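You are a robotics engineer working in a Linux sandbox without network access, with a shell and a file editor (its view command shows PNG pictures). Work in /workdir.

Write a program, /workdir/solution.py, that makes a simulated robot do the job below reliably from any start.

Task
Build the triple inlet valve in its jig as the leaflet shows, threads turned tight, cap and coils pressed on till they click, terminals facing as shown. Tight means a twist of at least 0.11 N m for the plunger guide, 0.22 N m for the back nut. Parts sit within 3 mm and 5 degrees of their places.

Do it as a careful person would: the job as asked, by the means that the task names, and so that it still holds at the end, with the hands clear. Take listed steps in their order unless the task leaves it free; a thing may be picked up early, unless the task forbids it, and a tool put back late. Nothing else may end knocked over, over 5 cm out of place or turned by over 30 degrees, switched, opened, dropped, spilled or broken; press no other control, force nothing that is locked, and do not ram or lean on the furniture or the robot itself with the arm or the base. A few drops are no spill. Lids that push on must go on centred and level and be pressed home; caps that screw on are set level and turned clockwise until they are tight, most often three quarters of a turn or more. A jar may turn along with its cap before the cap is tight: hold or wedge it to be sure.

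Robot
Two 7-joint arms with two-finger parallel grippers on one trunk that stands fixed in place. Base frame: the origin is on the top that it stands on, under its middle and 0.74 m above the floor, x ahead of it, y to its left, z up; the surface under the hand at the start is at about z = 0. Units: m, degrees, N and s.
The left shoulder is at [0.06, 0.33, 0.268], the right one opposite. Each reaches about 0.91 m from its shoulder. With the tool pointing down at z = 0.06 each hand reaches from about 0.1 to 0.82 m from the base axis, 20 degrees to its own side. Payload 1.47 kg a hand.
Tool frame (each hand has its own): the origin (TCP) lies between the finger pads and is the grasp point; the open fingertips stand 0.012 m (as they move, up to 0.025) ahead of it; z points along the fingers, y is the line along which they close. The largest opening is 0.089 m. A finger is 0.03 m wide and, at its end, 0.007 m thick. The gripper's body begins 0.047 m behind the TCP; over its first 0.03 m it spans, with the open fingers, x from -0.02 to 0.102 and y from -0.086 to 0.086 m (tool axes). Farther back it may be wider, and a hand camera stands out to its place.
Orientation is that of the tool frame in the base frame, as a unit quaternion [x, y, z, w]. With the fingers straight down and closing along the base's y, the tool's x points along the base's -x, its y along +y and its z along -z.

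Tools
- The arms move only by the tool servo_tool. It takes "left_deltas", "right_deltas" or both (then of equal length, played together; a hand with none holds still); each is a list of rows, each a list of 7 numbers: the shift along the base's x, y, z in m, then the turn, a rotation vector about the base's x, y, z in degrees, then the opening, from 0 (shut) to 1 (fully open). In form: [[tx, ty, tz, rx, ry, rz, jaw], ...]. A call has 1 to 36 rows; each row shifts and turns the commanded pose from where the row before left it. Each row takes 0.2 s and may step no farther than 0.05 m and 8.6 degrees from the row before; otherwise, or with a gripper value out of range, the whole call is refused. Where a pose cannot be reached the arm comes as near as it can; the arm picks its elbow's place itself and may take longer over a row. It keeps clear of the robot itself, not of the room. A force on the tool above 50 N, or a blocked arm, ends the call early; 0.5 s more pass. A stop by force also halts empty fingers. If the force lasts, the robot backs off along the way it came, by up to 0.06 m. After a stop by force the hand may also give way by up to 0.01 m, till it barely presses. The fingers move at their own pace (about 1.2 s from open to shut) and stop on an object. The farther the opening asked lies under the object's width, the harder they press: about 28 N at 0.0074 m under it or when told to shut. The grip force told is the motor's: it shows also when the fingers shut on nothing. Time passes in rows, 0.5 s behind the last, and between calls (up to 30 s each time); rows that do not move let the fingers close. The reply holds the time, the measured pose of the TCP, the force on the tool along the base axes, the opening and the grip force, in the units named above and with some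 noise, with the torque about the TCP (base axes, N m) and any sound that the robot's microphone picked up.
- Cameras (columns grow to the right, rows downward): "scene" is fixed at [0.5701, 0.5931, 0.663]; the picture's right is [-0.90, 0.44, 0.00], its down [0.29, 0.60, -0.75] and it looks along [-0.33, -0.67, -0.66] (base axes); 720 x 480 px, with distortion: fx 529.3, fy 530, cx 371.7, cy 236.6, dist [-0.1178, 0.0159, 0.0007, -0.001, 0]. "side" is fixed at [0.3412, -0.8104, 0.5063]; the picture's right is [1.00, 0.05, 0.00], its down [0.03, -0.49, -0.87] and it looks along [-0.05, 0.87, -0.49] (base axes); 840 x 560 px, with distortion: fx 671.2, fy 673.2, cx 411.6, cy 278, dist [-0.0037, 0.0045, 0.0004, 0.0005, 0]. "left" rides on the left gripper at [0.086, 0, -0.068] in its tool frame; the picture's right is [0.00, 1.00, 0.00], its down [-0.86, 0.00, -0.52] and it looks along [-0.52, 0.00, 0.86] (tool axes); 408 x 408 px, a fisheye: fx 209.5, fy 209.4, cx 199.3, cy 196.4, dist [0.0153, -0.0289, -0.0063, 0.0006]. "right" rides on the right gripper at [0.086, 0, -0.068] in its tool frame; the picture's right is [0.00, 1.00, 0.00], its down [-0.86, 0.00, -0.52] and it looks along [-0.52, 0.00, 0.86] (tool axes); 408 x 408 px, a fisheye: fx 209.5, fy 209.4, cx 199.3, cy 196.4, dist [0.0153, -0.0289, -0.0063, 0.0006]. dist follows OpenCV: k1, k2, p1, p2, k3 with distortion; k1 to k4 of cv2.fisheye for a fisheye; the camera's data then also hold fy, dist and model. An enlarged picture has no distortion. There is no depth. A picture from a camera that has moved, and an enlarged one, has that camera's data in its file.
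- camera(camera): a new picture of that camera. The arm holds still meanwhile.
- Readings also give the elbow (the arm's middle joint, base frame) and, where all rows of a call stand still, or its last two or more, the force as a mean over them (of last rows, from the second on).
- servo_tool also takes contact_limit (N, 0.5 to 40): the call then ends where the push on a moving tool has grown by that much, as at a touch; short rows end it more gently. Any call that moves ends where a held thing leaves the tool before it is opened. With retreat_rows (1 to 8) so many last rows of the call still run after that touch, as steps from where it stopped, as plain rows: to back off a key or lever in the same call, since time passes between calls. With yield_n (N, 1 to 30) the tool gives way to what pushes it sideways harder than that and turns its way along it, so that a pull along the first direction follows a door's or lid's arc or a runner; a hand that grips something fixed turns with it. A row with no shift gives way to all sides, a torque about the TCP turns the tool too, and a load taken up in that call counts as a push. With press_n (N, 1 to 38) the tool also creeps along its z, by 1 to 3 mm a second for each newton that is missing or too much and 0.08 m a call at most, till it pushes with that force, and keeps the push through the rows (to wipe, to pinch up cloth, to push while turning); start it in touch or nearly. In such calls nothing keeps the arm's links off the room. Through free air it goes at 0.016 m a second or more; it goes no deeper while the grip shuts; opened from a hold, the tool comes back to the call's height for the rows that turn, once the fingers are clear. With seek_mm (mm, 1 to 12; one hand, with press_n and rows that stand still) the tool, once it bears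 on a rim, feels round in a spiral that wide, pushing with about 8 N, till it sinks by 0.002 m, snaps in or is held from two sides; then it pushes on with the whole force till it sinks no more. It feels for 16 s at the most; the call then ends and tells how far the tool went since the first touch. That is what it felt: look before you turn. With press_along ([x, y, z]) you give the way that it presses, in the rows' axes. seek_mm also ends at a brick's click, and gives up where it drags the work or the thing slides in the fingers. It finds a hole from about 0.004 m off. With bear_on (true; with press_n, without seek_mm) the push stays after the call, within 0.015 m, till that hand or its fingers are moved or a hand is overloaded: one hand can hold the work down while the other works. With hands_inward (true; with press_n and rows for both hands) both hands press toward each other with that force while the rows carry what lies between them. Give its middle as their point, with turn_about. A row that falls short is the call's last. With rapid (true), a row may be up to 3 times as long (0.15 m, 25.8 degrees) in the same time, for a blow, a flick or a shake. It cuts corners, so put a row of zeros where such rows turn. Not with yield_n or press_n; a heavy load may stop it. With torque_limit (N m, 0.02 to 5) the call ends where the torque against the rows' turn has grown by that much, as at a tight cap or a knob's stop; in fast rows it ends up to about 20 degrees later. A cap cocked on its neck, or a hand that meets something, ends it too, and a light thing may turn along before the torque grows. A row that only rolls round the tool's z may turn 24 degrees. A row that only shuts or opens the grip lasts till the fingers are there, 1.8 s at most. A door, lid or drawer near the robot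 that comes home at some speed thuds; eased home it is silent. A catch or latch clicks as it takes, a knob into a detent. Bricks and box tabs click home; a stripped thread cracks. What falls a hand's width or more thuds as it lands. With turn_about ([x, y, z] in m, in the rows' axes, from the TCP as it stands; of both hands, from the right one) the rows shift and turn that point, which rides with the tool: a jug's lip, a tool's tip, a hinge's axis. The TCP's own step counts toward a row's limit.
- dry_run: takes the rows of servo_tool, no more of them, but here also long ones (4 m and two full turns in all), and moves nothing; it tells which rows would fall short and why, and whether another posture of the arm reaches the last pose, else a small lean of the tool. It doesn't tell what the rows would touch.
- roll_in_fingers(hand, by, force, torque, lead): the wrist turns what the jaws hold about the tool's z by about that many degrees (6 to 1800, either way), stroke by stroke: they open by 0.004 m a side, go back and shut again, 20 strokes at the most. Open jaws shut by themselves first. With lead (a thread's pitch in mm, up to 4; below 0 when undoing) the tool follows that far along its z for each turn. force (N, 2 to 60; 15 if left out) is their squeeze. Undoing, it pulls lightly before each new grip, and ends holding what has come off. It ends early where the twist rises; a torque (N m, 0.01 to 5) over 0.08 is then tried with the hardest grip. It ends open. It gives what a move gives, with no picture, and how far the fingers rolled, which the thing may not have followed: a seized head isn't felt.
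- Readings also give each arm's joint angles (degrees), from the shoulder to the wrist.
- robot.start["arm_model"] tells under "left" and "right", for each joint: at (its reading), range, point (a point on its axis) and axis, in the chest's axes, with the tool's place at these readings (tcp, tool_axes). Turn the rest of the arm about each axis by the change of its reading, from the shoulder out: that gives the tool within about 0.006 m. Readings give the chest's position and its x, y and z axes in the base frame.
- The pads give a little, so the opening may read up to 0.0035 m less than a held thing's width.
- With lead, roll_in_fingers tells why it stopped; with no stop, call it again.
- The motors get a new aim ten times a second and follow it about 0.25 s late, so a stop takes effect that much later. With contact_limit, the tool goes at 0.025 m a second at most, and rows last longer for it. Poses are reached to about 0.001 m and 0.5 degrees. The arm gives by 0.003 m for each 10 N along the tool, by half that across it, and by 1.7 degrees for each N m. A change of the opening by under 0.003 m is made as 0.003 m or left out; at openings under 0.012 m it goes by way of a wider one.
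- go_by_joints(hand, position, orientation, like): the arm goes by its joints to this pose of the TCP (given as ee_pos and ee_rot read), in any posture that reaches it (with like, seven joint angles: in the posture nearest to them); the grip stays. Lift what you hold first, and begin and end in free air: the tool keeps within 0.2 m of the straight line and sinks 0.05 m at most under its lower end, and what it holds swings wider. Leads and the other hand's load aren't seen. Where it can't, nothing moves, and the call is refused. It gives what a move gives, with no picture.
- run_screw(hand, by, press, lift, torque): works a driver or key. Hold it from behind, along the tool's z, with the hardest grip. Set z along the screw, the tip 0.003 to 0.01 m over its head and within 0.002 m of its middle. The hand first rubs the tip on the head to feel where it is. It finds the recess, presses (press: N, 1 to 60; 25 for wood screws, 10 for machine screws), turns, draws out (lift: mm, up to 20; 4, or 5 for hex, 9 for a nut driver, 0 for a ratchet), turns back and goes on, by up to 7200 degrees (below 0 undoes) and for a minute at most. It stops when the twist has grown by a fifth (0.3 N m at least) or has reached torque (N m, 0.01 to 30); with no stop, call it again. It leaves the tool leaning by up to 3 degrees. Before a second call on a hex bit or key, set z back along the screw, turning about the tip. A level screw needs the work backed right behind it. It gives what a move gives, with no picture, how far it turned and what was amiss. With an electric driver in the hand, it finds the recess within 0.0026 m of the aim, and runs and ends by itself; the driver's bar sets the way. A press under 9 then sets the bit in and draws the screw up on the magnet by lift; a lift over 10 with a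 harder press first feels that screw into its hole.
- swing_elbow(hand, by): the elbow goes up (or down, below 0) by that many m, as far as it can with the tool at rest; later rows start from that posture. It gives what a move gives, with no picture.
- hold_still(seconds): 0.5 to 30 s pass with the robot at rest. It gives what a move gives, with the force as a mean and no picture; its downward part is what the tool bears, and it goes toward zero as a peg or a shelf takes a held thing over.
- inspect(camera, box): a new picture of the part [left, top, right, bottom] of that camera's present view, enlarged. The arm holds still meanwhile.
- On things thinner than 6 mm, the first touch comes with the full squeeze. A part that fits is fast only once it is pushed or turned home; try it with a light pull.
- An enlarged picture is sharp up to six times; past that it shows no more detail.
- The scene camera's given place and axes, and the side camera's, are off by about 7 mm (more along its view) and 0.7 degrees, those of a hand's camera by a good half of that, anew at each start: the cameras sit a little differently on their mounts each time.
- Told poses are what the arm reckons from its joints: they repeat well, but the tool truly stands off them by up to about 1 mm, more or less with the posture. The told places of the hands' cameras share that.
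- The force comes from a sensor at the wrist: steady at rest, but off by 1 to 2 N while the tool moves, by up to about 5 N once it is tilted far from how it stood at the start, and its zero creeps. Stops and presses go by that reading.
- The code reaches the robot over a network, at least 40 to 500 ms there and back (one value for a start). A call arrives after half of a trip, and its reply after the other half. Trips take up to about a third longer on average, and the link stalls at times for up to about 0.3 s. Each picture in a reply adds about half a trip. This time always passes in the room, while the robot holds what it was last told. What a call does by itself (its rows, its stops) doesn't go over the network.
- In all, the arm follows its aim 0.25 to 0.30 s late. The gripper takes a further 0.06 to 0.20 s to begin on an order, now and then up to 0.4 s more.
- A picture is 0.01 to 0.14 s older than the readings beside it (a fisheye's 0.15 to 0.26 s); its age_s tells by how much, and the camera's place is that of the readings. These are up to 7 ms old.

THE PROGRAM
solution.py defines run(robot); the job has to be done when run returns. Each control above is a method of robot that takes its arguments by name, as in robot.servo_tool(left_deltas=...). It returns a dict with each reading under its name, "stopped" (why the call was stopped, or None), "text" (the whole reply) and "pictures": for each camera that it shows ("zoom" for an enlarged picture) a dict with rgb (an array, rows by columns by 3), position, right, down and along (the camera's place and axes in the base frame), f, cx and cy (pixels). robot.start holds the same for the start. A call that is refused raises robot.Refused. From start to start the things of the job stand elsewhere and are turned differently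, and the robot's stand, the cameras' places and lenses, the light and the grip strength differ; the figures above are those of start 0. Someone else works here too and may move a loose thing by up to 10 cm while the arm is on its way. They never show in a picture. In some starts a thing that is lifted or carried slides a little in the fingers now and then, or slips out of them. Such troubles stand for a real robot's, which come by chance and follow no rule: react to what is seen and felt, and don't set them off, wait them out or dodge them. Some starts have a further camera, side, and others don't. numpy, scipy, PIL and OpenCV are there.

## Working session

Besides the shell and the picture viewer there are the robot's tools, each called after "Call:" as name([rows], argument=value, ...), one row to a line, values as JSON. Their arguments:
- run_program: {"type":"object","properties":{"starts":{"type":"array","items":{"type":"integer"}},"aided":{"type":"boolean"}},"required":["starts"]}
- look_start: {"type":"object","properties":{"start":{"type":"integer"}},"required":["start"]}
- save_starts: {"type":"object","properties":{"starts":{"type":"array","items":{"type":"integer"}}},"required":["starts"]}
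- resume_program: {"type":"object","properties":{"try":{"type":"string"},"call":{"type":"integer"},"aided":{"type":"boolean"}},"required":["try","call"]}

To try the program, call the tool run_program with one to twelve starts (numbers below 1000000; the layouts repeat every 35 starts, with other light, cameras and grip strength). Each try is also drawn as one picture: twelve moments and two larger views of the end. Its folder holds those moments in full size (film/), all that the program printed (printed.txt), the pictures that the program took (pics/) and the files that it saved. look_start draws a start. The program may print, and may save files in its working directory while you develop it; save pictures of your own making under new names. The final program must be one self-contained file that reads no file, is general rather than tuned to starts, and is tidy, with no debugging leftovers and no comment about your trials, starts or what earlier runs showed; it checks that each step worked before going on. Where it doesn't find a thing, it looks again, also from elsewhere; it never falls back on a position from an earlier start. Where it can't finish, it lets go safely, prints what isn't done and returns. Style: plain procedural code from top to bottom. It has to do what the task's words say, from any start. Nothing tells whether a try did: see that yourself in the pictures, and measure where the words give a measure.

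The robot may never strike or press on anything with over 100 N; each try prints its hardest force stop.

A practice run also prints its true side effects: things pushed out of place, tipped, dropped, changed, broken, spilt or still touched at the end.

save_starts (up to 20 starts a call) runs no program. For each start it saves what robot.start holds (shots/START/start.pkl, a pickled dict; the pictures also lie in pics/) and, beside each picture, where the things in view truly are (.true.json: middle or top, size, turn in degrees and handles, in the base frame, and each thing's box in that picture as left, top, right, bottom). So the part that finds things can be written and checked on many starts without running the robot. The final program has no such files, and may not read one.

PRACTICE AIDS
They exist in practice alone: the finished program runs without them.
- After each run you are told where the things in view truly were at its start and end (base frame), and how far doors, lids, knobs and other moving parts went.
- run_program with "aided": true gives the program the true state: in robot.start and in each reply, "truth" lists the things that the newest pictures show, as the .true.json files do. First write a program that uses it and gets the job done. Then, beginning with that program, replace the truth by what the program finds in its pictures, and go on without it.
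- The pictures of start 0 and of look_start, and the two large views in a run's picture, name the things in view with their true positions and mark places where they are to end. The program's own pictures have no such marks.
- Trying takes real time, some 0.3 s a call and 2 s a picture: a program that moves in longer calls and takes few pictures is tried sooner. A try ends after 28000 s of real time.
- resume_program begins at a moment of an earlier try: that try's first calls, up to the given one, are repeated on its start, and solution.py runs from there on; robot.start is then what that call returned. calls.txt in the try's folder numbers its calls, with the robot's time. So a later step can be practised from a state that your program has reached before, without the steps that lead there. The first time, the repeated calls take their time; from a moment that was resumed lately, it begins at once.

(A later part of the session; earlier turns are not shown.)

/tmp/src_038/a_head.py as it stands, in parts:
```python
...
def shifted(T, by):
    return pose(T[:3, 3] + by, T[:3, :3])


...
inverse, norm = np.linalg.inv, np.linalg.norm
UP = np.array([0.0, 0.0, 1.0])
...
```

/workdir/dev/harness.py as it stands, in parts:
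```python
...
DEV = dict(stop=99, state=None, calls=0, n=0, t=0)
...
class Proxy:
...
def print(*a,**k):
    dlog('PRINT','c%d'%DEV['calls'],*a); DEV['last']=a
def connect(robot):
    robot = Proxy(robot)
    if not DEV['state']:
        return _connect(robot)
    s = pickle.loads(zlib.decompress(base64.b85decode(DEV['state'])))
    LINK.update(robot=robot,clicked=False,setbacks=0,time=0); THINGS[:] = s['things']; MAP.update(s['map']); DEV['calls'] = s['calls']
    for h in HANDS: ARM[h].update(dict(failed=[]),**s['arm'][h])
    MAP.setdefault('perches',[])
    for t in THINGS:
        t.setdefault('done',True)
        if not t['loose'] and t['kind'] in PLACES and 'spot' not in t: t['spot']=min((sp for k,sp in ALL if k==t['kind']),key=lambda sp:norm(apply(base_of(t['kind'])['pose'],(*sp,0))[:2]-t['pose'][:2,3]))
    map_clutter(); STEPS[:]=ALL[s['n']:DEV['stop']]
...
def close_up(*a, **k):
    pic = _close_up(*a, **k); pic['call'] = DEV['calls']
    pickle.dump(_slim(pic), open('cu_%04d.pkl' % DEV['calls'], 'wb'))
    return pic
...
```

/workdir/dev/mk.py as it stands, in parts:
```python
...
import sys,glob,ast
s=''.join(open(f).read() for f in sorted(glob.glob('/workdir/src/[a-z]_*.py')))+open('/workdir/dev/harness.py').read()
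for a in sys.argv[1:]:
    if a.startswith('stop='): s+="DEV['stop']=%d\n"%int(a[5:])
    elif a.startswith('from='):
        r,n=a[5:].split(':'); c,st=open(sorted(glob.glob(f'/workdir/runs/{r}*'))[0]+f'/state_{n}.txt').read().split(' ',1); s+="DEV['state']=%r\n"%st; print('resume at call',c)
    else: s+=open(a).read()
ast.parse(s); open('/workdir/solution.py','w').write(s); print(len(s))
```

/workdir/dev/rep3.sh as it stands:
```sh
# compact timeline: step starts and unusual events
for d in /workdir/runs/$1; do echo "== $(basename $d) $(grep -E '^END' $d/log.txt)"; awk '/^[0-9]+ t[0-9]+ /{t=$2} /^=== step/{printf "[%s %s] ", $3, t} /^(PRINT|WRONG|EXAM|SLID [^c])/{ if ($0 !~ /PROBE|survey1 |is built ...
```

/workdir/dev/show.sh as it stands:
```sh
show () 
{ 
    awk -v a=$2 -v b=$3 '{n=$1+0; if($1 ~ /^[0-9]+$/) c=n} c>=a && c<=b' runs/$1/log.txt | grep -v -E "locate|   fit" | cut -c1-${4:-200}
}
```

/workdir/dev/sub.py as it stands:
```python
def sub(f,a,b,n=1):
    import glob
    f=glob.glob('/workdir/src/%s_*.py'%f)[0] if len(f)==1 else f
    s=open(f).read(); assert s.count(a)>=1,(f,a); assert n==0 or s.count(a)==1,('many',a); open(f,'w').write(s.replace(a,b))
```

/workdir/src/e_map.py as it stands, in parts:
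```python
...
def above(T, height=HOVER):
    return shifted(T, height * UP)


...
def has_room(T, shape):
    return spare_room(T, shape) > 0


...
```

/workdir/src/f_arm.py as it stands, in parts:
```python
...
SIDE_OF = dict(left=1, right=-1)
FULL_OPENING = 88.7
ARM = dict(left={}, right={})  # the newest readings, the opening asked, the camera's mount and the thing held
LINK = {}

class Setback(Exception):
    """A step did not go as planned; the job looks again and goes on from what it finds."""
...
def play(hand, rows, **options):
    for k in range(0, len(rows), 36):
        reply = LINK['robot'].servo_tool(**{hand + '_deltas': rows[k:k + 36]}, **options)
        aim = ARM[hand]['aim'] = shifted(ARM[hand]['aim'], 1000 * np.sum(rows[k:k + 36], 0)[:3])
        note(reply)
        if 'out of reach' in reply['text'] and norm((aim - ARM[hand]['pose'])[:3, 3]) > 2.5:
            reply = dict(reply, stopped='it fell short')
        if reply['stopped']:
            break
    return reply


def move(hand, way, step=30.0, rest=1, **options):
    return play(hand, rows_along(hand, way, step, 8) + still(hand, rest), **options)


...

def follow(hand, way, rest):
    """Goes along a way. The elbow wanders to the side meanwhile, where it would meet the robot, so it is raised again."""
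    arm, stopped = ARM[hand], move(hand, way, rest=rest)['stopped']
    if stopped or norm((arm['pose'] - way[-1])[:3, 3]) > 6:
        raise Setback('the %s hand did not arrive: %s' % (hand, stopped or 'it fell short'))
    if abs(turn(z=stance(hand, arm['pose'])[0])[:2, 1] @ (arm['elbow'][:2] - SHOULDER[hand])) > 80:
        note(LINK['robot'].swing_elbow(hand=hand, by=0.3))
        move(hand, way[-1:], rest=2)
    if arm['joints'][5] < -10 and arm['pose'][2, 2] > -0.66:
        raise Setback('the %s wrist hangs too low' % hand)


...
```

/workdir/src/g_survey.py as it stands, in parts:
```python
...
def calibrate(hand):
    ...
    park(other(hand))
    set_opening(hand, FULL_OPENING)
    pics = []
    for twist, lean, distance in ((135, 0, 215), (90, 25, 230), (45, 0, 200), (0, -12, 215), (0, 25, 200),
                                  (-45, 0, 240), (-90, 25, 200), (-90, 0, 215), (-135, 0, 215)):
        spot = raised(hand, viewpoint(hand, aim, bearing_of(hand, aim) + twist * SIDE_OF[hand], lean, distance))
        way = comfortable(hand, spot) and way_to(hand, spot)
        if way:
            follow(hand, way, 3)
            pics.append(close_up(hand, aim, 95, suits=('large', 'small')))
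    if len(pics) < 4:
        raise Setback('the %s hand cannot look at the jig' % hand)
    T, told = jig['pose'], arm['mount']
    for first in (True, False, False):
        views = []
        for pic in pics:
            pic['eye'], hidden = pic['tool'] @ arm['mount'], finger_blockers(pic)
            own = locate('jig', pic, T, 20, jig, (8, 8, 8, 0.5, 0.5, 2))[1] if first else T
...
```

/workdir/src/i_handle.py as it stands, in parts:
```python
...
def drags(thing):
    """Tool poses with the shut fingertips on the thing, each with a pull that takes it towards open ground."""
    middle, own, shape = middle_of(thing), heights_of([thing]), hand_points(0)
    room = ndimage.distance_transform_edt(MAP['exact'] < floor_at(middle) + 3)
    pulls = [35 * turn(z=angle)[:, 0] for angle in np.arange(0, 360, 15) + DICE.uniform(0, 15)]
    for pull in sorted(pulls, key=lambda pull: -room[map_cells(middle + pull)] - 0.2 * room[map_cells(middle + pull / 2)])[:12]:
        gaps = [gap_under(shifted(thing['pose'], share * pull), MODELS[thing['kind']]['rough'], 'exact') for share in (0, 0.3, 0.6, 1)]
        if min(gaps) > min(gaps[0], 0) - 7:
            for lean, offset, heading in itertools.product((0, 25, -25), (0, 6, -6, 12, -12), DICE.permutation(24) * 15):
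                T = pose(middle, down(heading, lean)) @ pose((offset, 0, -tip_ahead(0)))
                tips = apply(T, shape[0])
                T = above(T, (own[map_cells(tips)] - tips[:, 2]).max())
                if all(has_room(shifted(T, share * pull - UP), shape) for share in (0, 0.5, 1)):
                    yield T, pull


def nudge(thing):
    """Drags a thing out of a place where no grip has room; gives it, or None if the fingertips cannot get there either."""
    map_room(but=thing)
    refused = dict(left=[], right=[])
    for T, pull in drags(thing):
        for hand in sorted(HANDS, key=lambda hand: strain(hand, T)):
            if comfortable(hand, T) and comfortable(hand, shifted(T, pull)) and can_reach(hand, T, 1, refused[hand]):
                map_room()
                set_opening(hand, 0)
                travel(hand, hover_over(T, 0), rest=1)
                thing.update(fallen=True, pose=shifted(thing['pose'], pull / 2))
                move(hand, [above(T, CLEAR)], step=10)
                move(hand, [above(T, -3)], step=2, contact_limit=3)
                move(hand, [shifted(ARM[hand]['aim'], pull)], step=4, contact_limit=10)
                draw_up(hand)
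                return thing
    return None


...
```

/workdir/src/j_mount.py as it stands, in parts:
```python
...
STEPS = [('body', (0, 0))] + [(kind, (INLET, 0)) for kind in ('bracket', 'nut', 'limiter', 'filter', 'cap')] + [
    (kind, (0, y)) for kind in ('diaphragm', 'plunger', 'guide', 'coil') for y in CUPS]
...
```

View /workdir/dev/a.png

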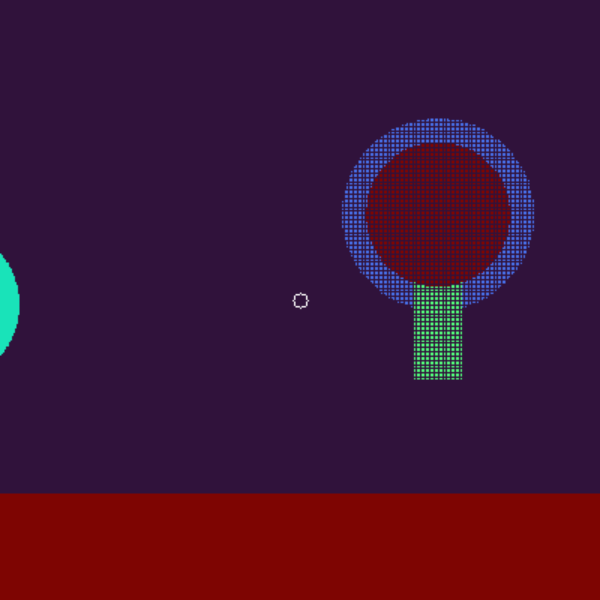

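```bash
cd /workdir; cat > /tmp/e3.py <<'EOF'
exec(open('/workdir/dev/sub.py').read())
sub('i','''                move(hand, [shifted(ARM[hand]['aim'], pull)], step=4, contact_limit=10)
''','''                move(hand, [above(ARM[hand]['pose'], -2)], step=1)
                move(hand, [shifted(ARM[hand]['aim'], pull)], step=4, contact_limit=12)
''')
sub('i','''if all(has_room(shifted(T, share * pull - UP), shape) for share in (0, 0.5, 1)):''','''if all(has_room(shifted(T, share * pull - UP), shape) for share in (0, 0.5, 1)):''')
sub('f','''def follow(hand, way, rest):''','''def follow(hand, way, rest, leeway=6):''')
sub('f','''    if stopped or norm((arm['pose'] - way[-1])[:3, 3]) > 6:
        raise Setback('the %s hand did not arrive: %s' % (hand, stopped or 'it fell short'))''','''    if stopped and stopped != SHORT or norm((arm['pose'] - way[-1])[:3, 3]) > leeway:
        raise Setback('the %s hand did not arrive: %s' % (hand, stopped or SHORT))''')
sub('f',"reply = dict(reply, stopped='it fell short')","reply = dict(reply, stopped=SHORT)")
sub('f',"FULL_OPENING = 88.7\n","FULL_OPENING = 88.7\nSHORT = 'it fell short'\n")
sub('g','''                    follow(hand, way, 3)
                    pics.append(close_up(hand, middle, model['radius'] + 35))''','''                    follow(hand, way, 3, leeway=40)
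                    pics.append(close_up(hand, middle, model['radius'] + 35))''')
s=open('/workdir/dev/mk.py').read()
s=s.replace('''s+="DEV['state']=%r\\n"%st; print('resume at call',c)''','''s+="DEV.setdefault('states',[]).append((%s,%r))\\n"%(tm(r,int(c)),st); print('resume',r,'at call',c)''')
s=s.replace("for a in sys.argv[1:]:","""def tm(r,c):
    import re
    return [int(m.group(2)) for m in (re.match(r'(\\d+) t(\\d+) ',l) for l in open(sorted(glob.glob(f'/workdir/runs/{r}'))[0]+'/log.txt')) if m and int(m.group(1))<=c][-1]
for a in sys.argv[1:]:""").replace("runs/{r}*'","runs/{r}'")
open('/workdir/dev/mk.py','w').write(s)
s=open('/workdir/dev/harness.py').read()
s=s.replace("    robot = Proxy(robot)\n","    robot = Proxy(robot)\n    if DEV.get('states') and robot.start['time']>5: DEV['state']=min(DEV['states'],key=lambda s:abs(s[0]-robot.start['time']))[1]; DEV['limit']=robot.start['time']+1300\n")
open('/workdir/dev/harness.py','w').write(s)
EOF
python3 /tmp/e3.py; cat dev/mk.py; cat > dev/e10.py <<'EOF'

_conn3=connect
def connect(robot):
    _conn3(robot)
    if DEV['state'] and STEPS[0][0] in('diaphragm','guide'): STEPS[:]=[s for s in STEPS if s[1]==STEPS[0][1] and s[0]!='coil']
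EOF
python3 dev/mk.py from=038_start3:17 from=038_start27:14 from=038_start38:6 dev/e10.py
```

```text
# usage: mk.py [stop=N] [from=RUNDIR:step] [extra.py]
import sys,glob,ast
s=''.join(open(f).read() for f in sorted(glob.glob('/workdir/src/[a-z]_*.py')))+open('/workdir/dev/harness.py').read()
def tm(r,c):
    import re
    return [int(m.group(2)) for m in (re.match(r'(\d+) t(\d+) ',l) for l in open(sorted(glob.glob(f'/workdir/runs/{r}'))[0]+'/log.txt')) if m and int(m.group(1))<=c][-1]
for a in sys.argv[1:]:
    if a.startswith('stop='): s+="DEV['stop']=%d\n"%int(a[5:])
    elif a.startswith('from='):
        r,n=a[5:].split(':'); c,st=open(sorted(glob.glob(f'/workdir/runs/{r}'))[0]+f'/state_{n}.txt').read().split(' ',1); s+="DEV.setdefault('states',[]).append((%s,%r))\n"%(tm(r,int(c)),st); print('resume',r,'at call',c)
    else: s+=open(a).read()
ast.parse(s); open('/workdir/solution.py','w').write(s); print(len(s))
resume 038_start3 at call 1138
resume 038_start27 at call 978
resume 038_start38 at call 575
380494
```

Call:
resume_program(try="038_start38", call=575, aided=true)

```text
start 38: the program ran to its end; ended at 1865 s after 410 calls; force stops 0; side effects: none; picture: runs/039_start38/film.png
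truly, at the start (base frame, m): triple valve body middle [0.18, 0.022, 0.031], turned -92.0 degrees; valve diaphragm middle [0.412, 0.168, 0.007], turned -161.0 degrees; valve plunger middle [0.182, 0.262, 0.015], turned 169.0 degrees; valve diaphragm middle [0.191, 0.122, 0.007], turned -111.0 degrees; valve plunger middle [0.036, 0.217, 0.015], turned -123.0 degrees; valve diaphragm middle [0.25, 0.027, 0.007], turned 95.0 degrees; valve plunger middle [0.307, 0.158, 0.015], turned 108.0 degrees; valve bracket middle [0.322, -0.195, 0.005], turned -83.0 degrees; flow limiter middle [0.203, -0.088, 0.006], turned -152.0 degrees; basket filter middle [0.277, -0.29, 0.012], turned 126.0 degrees; plunger guide middle [0.061, 0.083, 0.015], turned 97.0 degrees; valve coil middle [0.071, -0.095, 0.013], turned -175.0 degrees; plunger guide middle [0.122, 0.184, 0.015], turned -131.0 degrees; valve coil middle [0.003, -0.238, 0.013], turned 113.0 degrees; plunger guide middle [0.298, 0.263, 0.015], turned 146.0 degrees; valve coil middle [0.346, -0.361, 0.013], turned 29.0 degrees
truly, at the end (base frame, m): triple valve body middle [0.332, 0.0, 0.039], turned -90.0 degrees; valve diaphragm middle [0.412, 0.168, 0.007], turned -161.0 degrees; valve plunger middle [0.305, -0.049, 0.059], turned -166.0 degrees; valve diaphragm middle [0.191, 0.122, 0.007], turned -111.0 degrees; valve plunger middle [0.036, 0.217, 0.015], turned -123.0 degrees; valve diaphragm middle [0.333, -0.067, 0.014], turned -72.0 degrees; valve plunger middle [0.317, -0.074, 0.01], turned -55.0 degrees; valve bracket middle [0.36, 0.001, 0.05], turned -91.0 degrees; flow limiter middle [0.359, 0.0, 0.05], turned -168.0 degrees; basket filter middle [0.359, 0.0, 0.067], turned 169.0 degrees; plunger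 guide middle [0.304, -0.05, 0.066], turned -34.0 degrees; valve coil middle [0.071, -0.095, 0.013], turned -175.0 degrees; plunger guide middle [0.122, 0.184, 0.015], turned -131.0 degrees; valve coil middle [0.003, -0.238, 0.013], turned 113.0 degrees; plunger guide middle [0.298, 0.263, 0.015], turned 146.0 degrees; valve coil middle [0.346, -0.361, 0.013], turned 29.0 degrees
The valve is built.
```

Call:
resume_program(try="038_start27", call=978, aided=true)

```text
start 27: the program ran to its end; ended at 3384 s after 630 calls; force stops 0; side effects: none; picture: runs/040_start27/film.png
truly, at the start (base frame, m): triple valve body middle [0.183, 0.165, 0.031], turned -14.0 degrees; valve diaphragm middle [0.09, 0.463, 0.007], turned 148.0 degrees; valve plunger middle [0.324, 0.194, 0.021], turned 176.0 degrees; valve diaphragm middle [0.416, 0.48, 0.007], turned 49.0 degrees; valve plunger middle [0.397, 0.232, 0.015], turned 44.0 degrees; valve diaphragm middle [0.345, 0.016, 0.007], turned 17.0 degrees; valve plunger middle [0.343, 0.17, 0.021], turned -92.0 degrees; valve bracket middle [0.2, -0.016, 0.005], turned -158.0 degrees; flow limiter middle [0.311, -0.026, 0.006], turned 54.0 degrees; basket filter middle [0.401, -0.004, 0.012], turned -76.0 degrees; plunger guide middle [0.395, 0.372, 0.015], turned -175.0 degrees; valve coil middle [0.298, -0.202, 0.013], turned -168.0 degrees; plunger guide middle [0.379, 0.554, 0.015], turned -87.0 degrees; valve coil middle [0.112, -0.059, 0.013], turned 15.0 degrees; plunger guide middle [0.164, 0.301, 0.015], turned 77.0 degrees; valve coil middle [0.119, 0.028, 0.013], turned 9.0 degrees
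truly, at the end (base frame, m): triple valve body middle [0.332, 0.15, 0.039], turned -89.0 degrees; valve diaphragm middle [0.304, 0.2, 0.051], turned -145.0 degrees; valve plunger middle [0.304, 0.2, 0.065], turned -139.0 degrees; valve diaphragm middle [0.305, 0.15, 0.051], turned -158.0 degrees; valve plunger middle [0.305, 0.1, 0.065], turned 52.0 degrees; valve diaphragm middle [0.305, 0.1, 0.051], turned 21.0 degrees; valve plunger middle [0.305, 0.151, 0.065], turned -52.0 degrees; valve bracket middle [0.36, 0.151, 0.05], turned -90.0 degrees; flow limiter middle [0.36, 0.151, 0.05], turned 102.0 degrees; basket filter middle [0.36, 0.151, 0.067], turned -43.0 degrees; plunger guide middle [0.305, 0.15, 0.066], turned -66.0 degrees; valve coil middle [0.298, -0.202, 0.013], turned -168.0 degrees; plunger guide middle [0.427, 0.612, 0.012], turned -96.0 degrees; valve coil middle [0.112, -0.059, 0.013], turned 15.0 degrees; plunger guide middle [0.306, 0.1, 0.066], turned -78.0 degrees; valve coil middle [0.119, 0.028, 0.013], turned 9.0 degrees
CRASH   File "solution.py", line 1955, in take_step     if DEV['t']>DEV.get('limit',3300): raise RuntimeError('ABORT time')                                        ^^^^^^^^^^^^^^^^^^^^^^^^^^^^^^^^ RuntimeError: ABORT time
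```

Call:
resume_program(try="038_start3", call=1138, aided=true)

```text
start 3: the program ran to its end; ended at 4835 s after 2512 calls; force stops 0; side effects: none; picture: runs/041_start3/film.png
truly, at the start (base frame, m): triple valve body middle [0.18, 0.022, 0.031], turned -92.0 degrees; valve diaphragm middle [0.412, 0.168, 0.007], turned -161.0 degrees; valve plunger middle [0.182, 0.262, 0.015], turned 169.0 degrees; valve diaphragm middle [0.191, 0.122, 0.007], turned -111.0 degrees; valve plunger middle [0.036, 0.217, 0.015], turned -123.0 degrees; valve diaphragm middle [0.25, 0.027, 0.007], turned 95.0 degrees; valve plunger middle [0.307, 0.158, 0.015], turned 108.0 degrees; valve bracket middle [0.322, -0.196, 0.005], turned -83.0 degrees; flow limiter middle [0.203, -0.088, 0.006], turned -152.0 degrees; basket filter middle [0.277, -0.29, 0.012], turned 126.0 degrees; plunger guide middle [0.061, 0.083, 0.015], turned 97.0 degrees; valve coil middle [0.071, -0.095, 0.013], turned -175.0 degrees; plunger guide middle [0.122, 0.183, 0.015], turned -131.0 degrees; valve coil middle [0.003, -0.238, 0.013], turned 113.0 degrees; plunger guide middle [0.298, 0.263, 0.015], turned 146.0 degrees; valve coil middle [0.346, -0.361, 0.013], turned 29.0 degrees
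truly, at the end (base frame, m): triple valve body middle [0.333, 0.0, 0.039], turned -90.0 degrees; valve diaphragm middle [0.305, 0.05, 0.051], turned -176.0 degrees; valve plunger middle [0.306, 0.0, 0.065], turned 126.0 degrees; valve diaphragm middle [0.305, 0.0, 0.051], turned -130.0 degrees; valve plunger middle [0.306, 0.051, 0.065], turned -125.0 degrees; valve diaphragm middle [0.305, -0.05, 0.051], turned 77.0 degrees; valve plunger middle [0.305, -0.05, 0.065], turned 93.0 degrees; valve bracket middle [0.36, 0.001, 0.05], turned -90.0 degrees; flow limiter middle [0.361, 0.0, 0.05], turned -132.0 degrees; basket filter middle [0.36, 0.0, 0.067], turned 168.0 degrees; plunger guide middle [0.306, -0.05, 0.066], turned -85.0 degrees; valve coil middle [0.299, -0.05, 0.073], turned -90.0 degrees; plunger guide middle [0.305, 0.0, 0.066], turned -9.0 degrees; valve coil middle [-0.003, -0.241, 0.013], turned 125.0 degrees; plunger guide middle [0.305, 0.05, 0.066], turned -67.0 degrees; valve coil middle [0.299, 0.0, 0.073], turned -90.0 degrees
Not done: coil.
```

```bash
cd /workdir; for r in $(ls runs | tail -3); do sh dev/rep3.sh $r 2500; done
```

```text
== 039_start38 END t1865 cpu 89 mem 324
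[6 ] [9 t1034] [12 t1103] Eyes:guide@c677 c723 the guide did not go into its place. | Eno:plunger@c774 c774 the plunger is not in its place. | Eno:plunger@c814 Eno:plunger@c826 Eno:plunger@c844 Eno:plunger@c856 Eno:plunger@c872 Eno:plunger@c889 

== 040_start27 END t3384 cpu 174 mem 377
[14 ] Eno:guide@c1000 c1000 the guide is not where it was seen. | Eyes:guide@c1045 c1054 NUDGE True | Eyes:guide@c1067 c1076 NUDGE True | Eyes:guide@c1089 c1098 NUDGE True | Eyes:guide@c1111 c1120 NUDGE True | Eyes:guide@c1133 c1142 NUDGE True | Eyes:guide@c1155 c1164 NUDGE True | Eyes:guide@c1177 c1186 NUDGE True | Eyes:guide@c1199 c1208 NUDGE True | Eyes:guide@c1225 c1234 NUDGE True | Eyes:guide@c1247 c1256 NUDGE True | Eyes:guide@c1271 c1280 NUDGE True | Eyes:guide@c1295 c1304 NUDGE True | c1304 the guide could not be brought into a good grip. | Eyes:guide@c1331 c1340 NUDGE True | Eyes:guide@c1353 c1362 NUDGE True | Eyes:guide@c1375 c1384 NUDGE True | Eyes:guide@c1397 c1406 NUDGE True | Eyes:guide@c1419 c1428 NUDGE True | Eyes:guide@c1443 c1452 NUDGE True | Eyes:guide@c1469 c1478 NUDGE True | Eyes:guide@c1495 c1504 NUDGE True | Eyes:guide@c1519 c1528 NUDGE True | Eyes:guide@c1541 c1550 NUDGE True | Eyes:guide@c1567 c1576 NUDGE True | Eyes:guide@c1593 c1602 NUDGE True | c1602 the guide could not be brought into a good grip. | c1608 CRASH   File "solution.py", line 1955, in take_step     if DEV['t']>D | 

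== 041_start3 END t4835 cpu 261 mem 339
[17 ] Eyes:coil@c1304 c1376 NUDGE True | Eyes:coil@c1402 c1481 NUDGE True | Eyes:coil@c1498 c2242 NUDGE True | Eyes:coil@c2251 c2420 the right hand did not arrive: it fell short. | c2439 the right hand did not arrive: it fell short. | c2516 the hand did not get down to the coil. | Eyes:coil@c2707 c2774 NUDGE True | Eyes:coil@c2787 c2849 NUDGE True | Eyes:coil@c2862 c2922 NUDGE True | Eyes:coil@c2938 c2994 NUDGE True | Eyes:coil@c3010 c3072 NUDGE True | Eyes:coil@c3088 c3165 NUDGE True | Eyes:coil@c3181 c3262 NUDGE True | Eyes:coil@c3280 c3358 NUDGE True | Eyes:coil@c3376 c3457 NUDGE True | Eyes:coil@c3471 c3548 NUDGE True | Eyes:coil@c3562 c3645 NUDGE True | c3645 the coil could not be brought into a good grip. | c3650 Not done: coil. | 
```

```bash
cd /workdir; grep -v -E "dry_run|   fit" runs/039_start38/log.txt | grep -E "^[A-Z=]|   locate|TOUCH|press|stopped" | cut -c1-170 | awk '/locate/{printf "%s ",$3; next} {print}' | head -90
```

```text
=== step 6 ('diaphragm', (0, -50.0)) call 575 cpu 2
PLAN diaphragm [250.  27.   6.] up 1.00 right w 13 [ 62. 405.  33.  -7.   0.] gap 232 -> up 1.00 cpu 0.0
0.77 LOOK diaphragm c582 [250.  28.   6.] tilt 0 truth [250.  27.   7.] 0 
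591 t1001 servo r 11  [305.0 -49.7 117.5] F 0 -1 -0.4 w9.9 g0 j -12 43 3 stopped in row 11 (right hand): the held thing left the tool 
0.37 0.39 0.39 0.36 0.59 0.56 0.53 0.47 SEAT diaphragm right rise 0.8! score 0.59
607 t1023 servo r 7 conta=3 [305.1 -49.3 88.3] F 0 -1 0.4 w0.0 g23 j -9 37 1 stopped in row 3 (right hand): TOUCH 
0.41 0.42 0.42 0.38 0.62 0.58 0.57 0.48 SEAT diaphragm right rise 1.8! score 0.62
=== step 9 ('plunger', (0, -50.0)) call 618 cpu 3
PLAN plunger [308. 159.  15.] up 1.00 left w 8 [-35. 301.  35.  -2.  -0.] gap 206 -> up 1.00 cpu 0.1
0.78 LOOK plunger c629 [307. 159.  15.] tilt 0 truth [307. 158.  15.] 0 
643 t1078 servo l 5 conta=3 [306.4 -50.2 91.4] F -1 -1 0.0 w8.0 g28 j 8 40 0 stopped in row 4 (left hand): TOUCH 
644 t1096 servo l 3 press=4 seek_=3 [308.4 -51.3 89.0] F -1 -0 1.2 w8.0 g28 j 10 41 -0 the left tool went since the first touch: [0.002, -0.0011, -0.0021] 
LOWER plun left foot 45.5
0.49 0.47 0.48 0.45 SEAT plunger left rise -0.2 score 0.49
=== step 12 ('guide', (0, -50.0)) call 651 cpu 4
PLAN guide [61. 84. 15.] up 0.00 right w 12.9 [ 91. 497.  30.   5. -15.] gap 130 -> up 1.00 cpu 0.2
0.00 LOOK guide c664 [61. 84. 15.] tilt 90 truth [61. 83. 15.] 90 fallen
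EXAM yes guide c677 [61. 83. 15.] tilt 90 truth [61. 83. 15.] 90 0.71 [0.62 0.15] 5s
PLAN guide [61. 83. 15.] up 0.00 right w 12.9 [ 91. 496.  30.   6. -15.] gap 131 -> up 1.00 cpu 0.2
0.00 LOOK guide c684 [61. 83. 15.] tilt 90 truth [61. 83. 15.] 90 
699 t1207 servo r 6 conta=3 [182.3 14.8 44.9] F 4 1 -0.5 w12.7 g22 j 102 87 -175 stopped in row 6 (right hand): TOUCH 
PLAN guide [176.  28.  24.] up 1.00 right w 12.9 [ 72. 376.  48.   2.  -0.] gap 223 -> up 1.00 cpu 0.1
0.69 LOOK guide c708 [177.  27.  24.] tilt 0 truth [176.  27.  24.] 0 
722 t1239 servo r 15 conta=4 [306.3 -49.2 127.6] F 0 -1 0.9 w12.7 g22 j -12 45 10 stopped in row 4 (right hand): TOUCH 
723 t1245 servo r 3 press=9 seek_=3 [311.0 -57.0 111.7] F -0 -3 4.9 w12.7 g23 j -17 45 15 the right tool went since the first touch: [0.0044, -0.0078, -0.0148] stopped in
PRINT c723 Setback with the guide: the guide did not go into its place.
732 t1258 servo r 6 conta=3 [175.7 -32.1 48.2] F 1 -1 0.5 w12.7 g22 j -10 28 9 stopped in row 6 (right hand): TOUCH 
0.45 0.41 0.39 0.40 0.31 0.30 0.27 0.24 0.44 0.41 0.40 0.38 EXAM no plunger c774 [305. -49.  69.] tilt 0 truth [317. -74.  10.] 95 0.44 [0.25 0.28] 8s
SEAT plunger x rise none score 0.69
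PRINT c774 Setback with the guide: the plunger is not in its place.
PRINT c802 survey1 10 plunger
EXAM no plunger c814 [318. -75.  10.] tilt 90 truth [317. -74.  10.] 95 0.50 [0.2  0.15] 12s
EXAM no plunger c826 [329. -73.  20.] tilt 0 truth [317. -74.  10.] 95 0.45 [0.2  0.14] 5s
EXAM no plunger c844 [281.  83.  10.] tilt 90 truth [317. -74.  10.] 95 0.43 [0.25 0.15] 4s
EXAM no plunger c856 [334.  57.  10.] tilt 90 truth [317. -74.  10.] 95 0.40 [0.22 0.13] 2s
EXAM no plunger c872 [383. -96.   4.] tilt 90 truth [317. -74.  10.] 95 0.46 [0.28 0.13] 5s
EXAM no plunger c889 [384.   1.  10.] tilt 90 truth [317. -74.  10.] 95 0.47 [0.24 0.09] 9s
PLAN plunger [183. 263.  15.] up 1.00 right w 8 [ 78. 605.  35. -60.   0.] gap 33 -> up 1.00 cpu 0.1
0.78 LOOK plunger c902 [182. 262.  15.] tilt 0 truth [182. 262.  15.] 0 
LOWER plun right foot 41.6
0.54 0.52 0.48 0.38 SEAT plunger right rise -0.6 score 0.54
PLAN guide [176. -32.  24.] up 1.00 left w 12.9 [-72. 380.  48. -33.  -0.] gap 225 -> up 1.00 cpu 0.1
0.67 LOOK guide c935 [175. -31.  24.] tilt 0 truth [175. -32.  24.] 0 
949 t1739 servo l 15 conta=4 [305.0 -49.2 94.0] F -1 -1 -0.3 w12.5 g20 j 10 41 -15 stopped in row 14 (left hand): TOUCH 
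LOWER guid left foot 38.1
0.72 0.72 0.72 0.72 SEAT guide left rise 4.5 score 0.72
972 t1840 roll_ l 0 by=120 force=25 torqu=0.16 lead=2.0 [304.8 -49.5 90.2] F -1 -0 -0.7 w19.6 g0 j 49 55 10 fingers rolled: 1.0 strokes: 2 stopped: the twist at the wrist
0.72 0.72 0.72 0.58 SEAT guide left rise 0.9 score 0.72
PRINT c985 The valve is built.
END t1865 cpu 89 mem 324
```

```bash
cd /workdir; . dev/show.sh; show 040_start27 1048 1056 170; grep EXAM runs/040_start27/log.txt | cut -c1-110 | head -12;  grep EXAM runs/041_start3/log.txt | cut -c1-110; show 041_start3 1372 1377 170;  show 041_start3 1477 1482 170
```

```text
1048 dry_run left every row is in reach
1049 t2074 servo l 10  [400.3 619.8 101.9] F 0 0 -0.1 w0.0 g18 j 47 34 79  
1050 t2076 servo l 6  [419.0 613.9 61.4] F 0 1 -0.3 w0.0 g18 j 61 32 70  
1051 t2078 servo l 8 conta=3 [419.3 614.7 51.3] F -0 0 0.7 w0.0 g18 j 64 32 68 stopped in row 8 (left hand): TOUCH 
1052 t2080 servo l 3  [419.3 615.4 51.3] F -1 0 4.6 w0.0 g18 j 64 32 67  
1053 t2083 servo l 10 conta=12 [385.1 624.0 49.0] F 0 0 0.1 w0.0 g19 j 63 33 64  
1054 t2084 servo l 4  [366.9 628.7 99.7] F 0 1 0.0 w0.0 g18 j 45 34 77  
PRINT c1054 NUDGE True
1055 dry_run left every row is in reach
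1056 t2088 servo l 2  [367.0 628.8 99.7] F 0 1 0.1 w88.7 g0 j 45 34 77  
EXAM no guide c1000 [378. 554.  15.] tilt 90 truth [429. 611.  12.] 106 0.00 [0.01 0.01] 1s
EXAM yes guide c1045 [429. 612.  12.] tilt 106 truth [429. 611.  12.] 106 0.60 [0.49 0.15] 6s
EXAM yes guide c1067 [429. 611.  12.] tilt 106 truth [429. 611.  12.] 106 0.63 [0.51 0.11] 7s
EXAM yes guide c1089 [429. 612.  12.] tilt 106 truth [429. 611.  12.] 106 0.62 [0.5  0.11] 6s
EXAM yes guide c1111 [429. 611.  12.] tilt 106 truth [429. 611.  12.] 106 0.63 [0.51 0.1 ] 7s
EXAM yes guide c1133 [429. 612.  12.] tilt 106 truth [429. 611.  12.] 106 0.63 [0.47 0.12] 7s
EXAM yes guide c1155 [429. 612.  12.] tilt 106 truth [429. 611.  12.] 106 0.63 [0.51 0.11] 7s
EXAM yes guide c1177 [428. 612.  12.] tilt 106 truth [429. 611.  12.] 106 0.62 [0.5  0.11] 7s
EXAM yes guide c1199 [428. 612.  12.] tilt 106 truth [429. 611.  12.] 106 0.62 [0.42 0.11] 4s
EXAM yes guide c1225 [428. 612.  12.] tilt 106 truth [429. 611.  12.] 106 0.63 [0.48 0.1 ] 4s
EXAM yes guide c1247 [428. 612.  12.] tilt 106 truth [429. 611.  12.] 106 0.62 [0.53 0.11] 4s
EXAM yes guide c1271 [428. 612.  12.] tilt 106 truth [428. 612.  12.] 106 0.62 [0.56 0.11] 4s
EXAM yes coil c1304 [   3. -239.   13.] tilt 0 truth [   3. -238.   13.] 0 0.70 [0.58 0.48] 10s
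EXAM yes coil c1402 [   3. -239.   13.] tilt 0 truth [   3. -239.   13.] 0 0.72 [0.64 0.56] 12s
EXAM yes coil c1498 [   2. -239.   13.] tilt 0 truth [   3. -239.   13.] 0 0.72 [0.5  0.45] 5s
EXAM yes coil c2251 [   3. -239.   13.] tilt 0 truth [   3. -239.   13.] 0 0.73 [0.52 0.46] 7s
EXAM yes coil c2707 [   3. -239.   13.] tilt 0 truth [   3. -239.   13.] 0 0.71 [0.64 0.53] 15s
EXAM yes coil c2787 [   2. -239.   13.] tilt 0 truth [   2. -239.   13.] 0 0.72 [0.68 0.6 ] 11s
EXAM yes coil c2862 [   3. -240.   13.] tilt 0 truth [   2. -240.   13.] 0 0.72 [0.59 0.52] 10s
EXAM yes coil c2938 [   2. -240.   13.] tilt 0 truth [   2. -240.   13.] 0 0.72 [0.62 0.55] 11s
EXAM yes coil c3010 [   2. -240.   13.] tilt 0 truth [   2. -241.   13.] 0 0.72 [0.57 0.52] 11s
EXAM yes coil c3088 [   1. -240.   13.] tilt 0 truth [   1. -240.   13.] 0 0.70 [0.63 0.55] 7s
EXAM yes coil c3181 [  -1. -240.   13.] tilt 0 truth [  -1. -240.   13.] 0 0.70 [0.56 0.5 ] 5s
EXAM yes coil c3280 [  -1. -240.   13.] tilt 0 truth [  -1. -241.   13.] 0 0.72 [0.56 0.5 ] 7s
EXAM yes coil c3376 [  -1. -241.   13.] tilt 0 truth [  -1. -241.   13.] 0 0.71 [0.63 0.55] 7s
EXAM yes coil c3471 [  -1. -241.   13.] tilt 0 truth [  -1. -241.   13.] 0 0.69 [0.71 0.65] 4s
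EXAM yes coil c3562 [  -1. -241.   13.] tilt 0 truth [  -1. -241.   13.] 0 0.72 [0.6  0.53] 6s
1372 t2525 servo r 6  [9.0 -218.1 59.2] F -0 -2 1.5 w0.0 g23 j 20 63 -171  
1373 t2528 servo r 8 conta=3 [9.0 -217.6 50.5] F -0 -2 1.3 w0.0 g23 j 20 60 -171 stopped in row 7 (right hand): TOUCH 
1374 t2529 servo r 3  [9.0 -217.2 50.2] F -0 -1 4.2 w0.0 g23 j 20 60 -171  
1375 t2532 servo r 10 conta=12 [-9.9 -188.9 47.8] F -0 -2 1.3 w0.0 g23 j 22 55 -169  
1376 t2534 servo r 4  [-5.1 -170.3 99.2] F -0 -2 1.2 w0.0 g22 j 18 68 -168  
PRINT c1376 NUDGE True
1377 dry_run right every row is in reach
1477 t2681 servo r 6  [8.0 -218.8 59.2] F -0 -2 1.5 w0.0 g20 j 16 62 -168  
1478 t2683 servo r 8 conta=3 [8.2 -217.9 51.0] F -0 -2 2.5 w0.0 g21 j 16 59 -168 stopped in row 7 (right hand): TOUCH 
1479 t2684 servo r 3  [8.3 -217.3 50.4] F -1 -2 7.9 w0.0 g21 j 16 59 -167  
1480 t2688 servo r 10 conta=12 [-5.1 -185.9 48.3] F -0 -2 1.5 w0.0 g20 j 17 55 -166  
1481 t2689 servo r 4  [0.3 -167.6 98.7] F -0 -2 1.5 w0.0 g20 j 14 67 -165  
PRINT c1481 NUDGE True
1482 dry_run right every row is in reach
```

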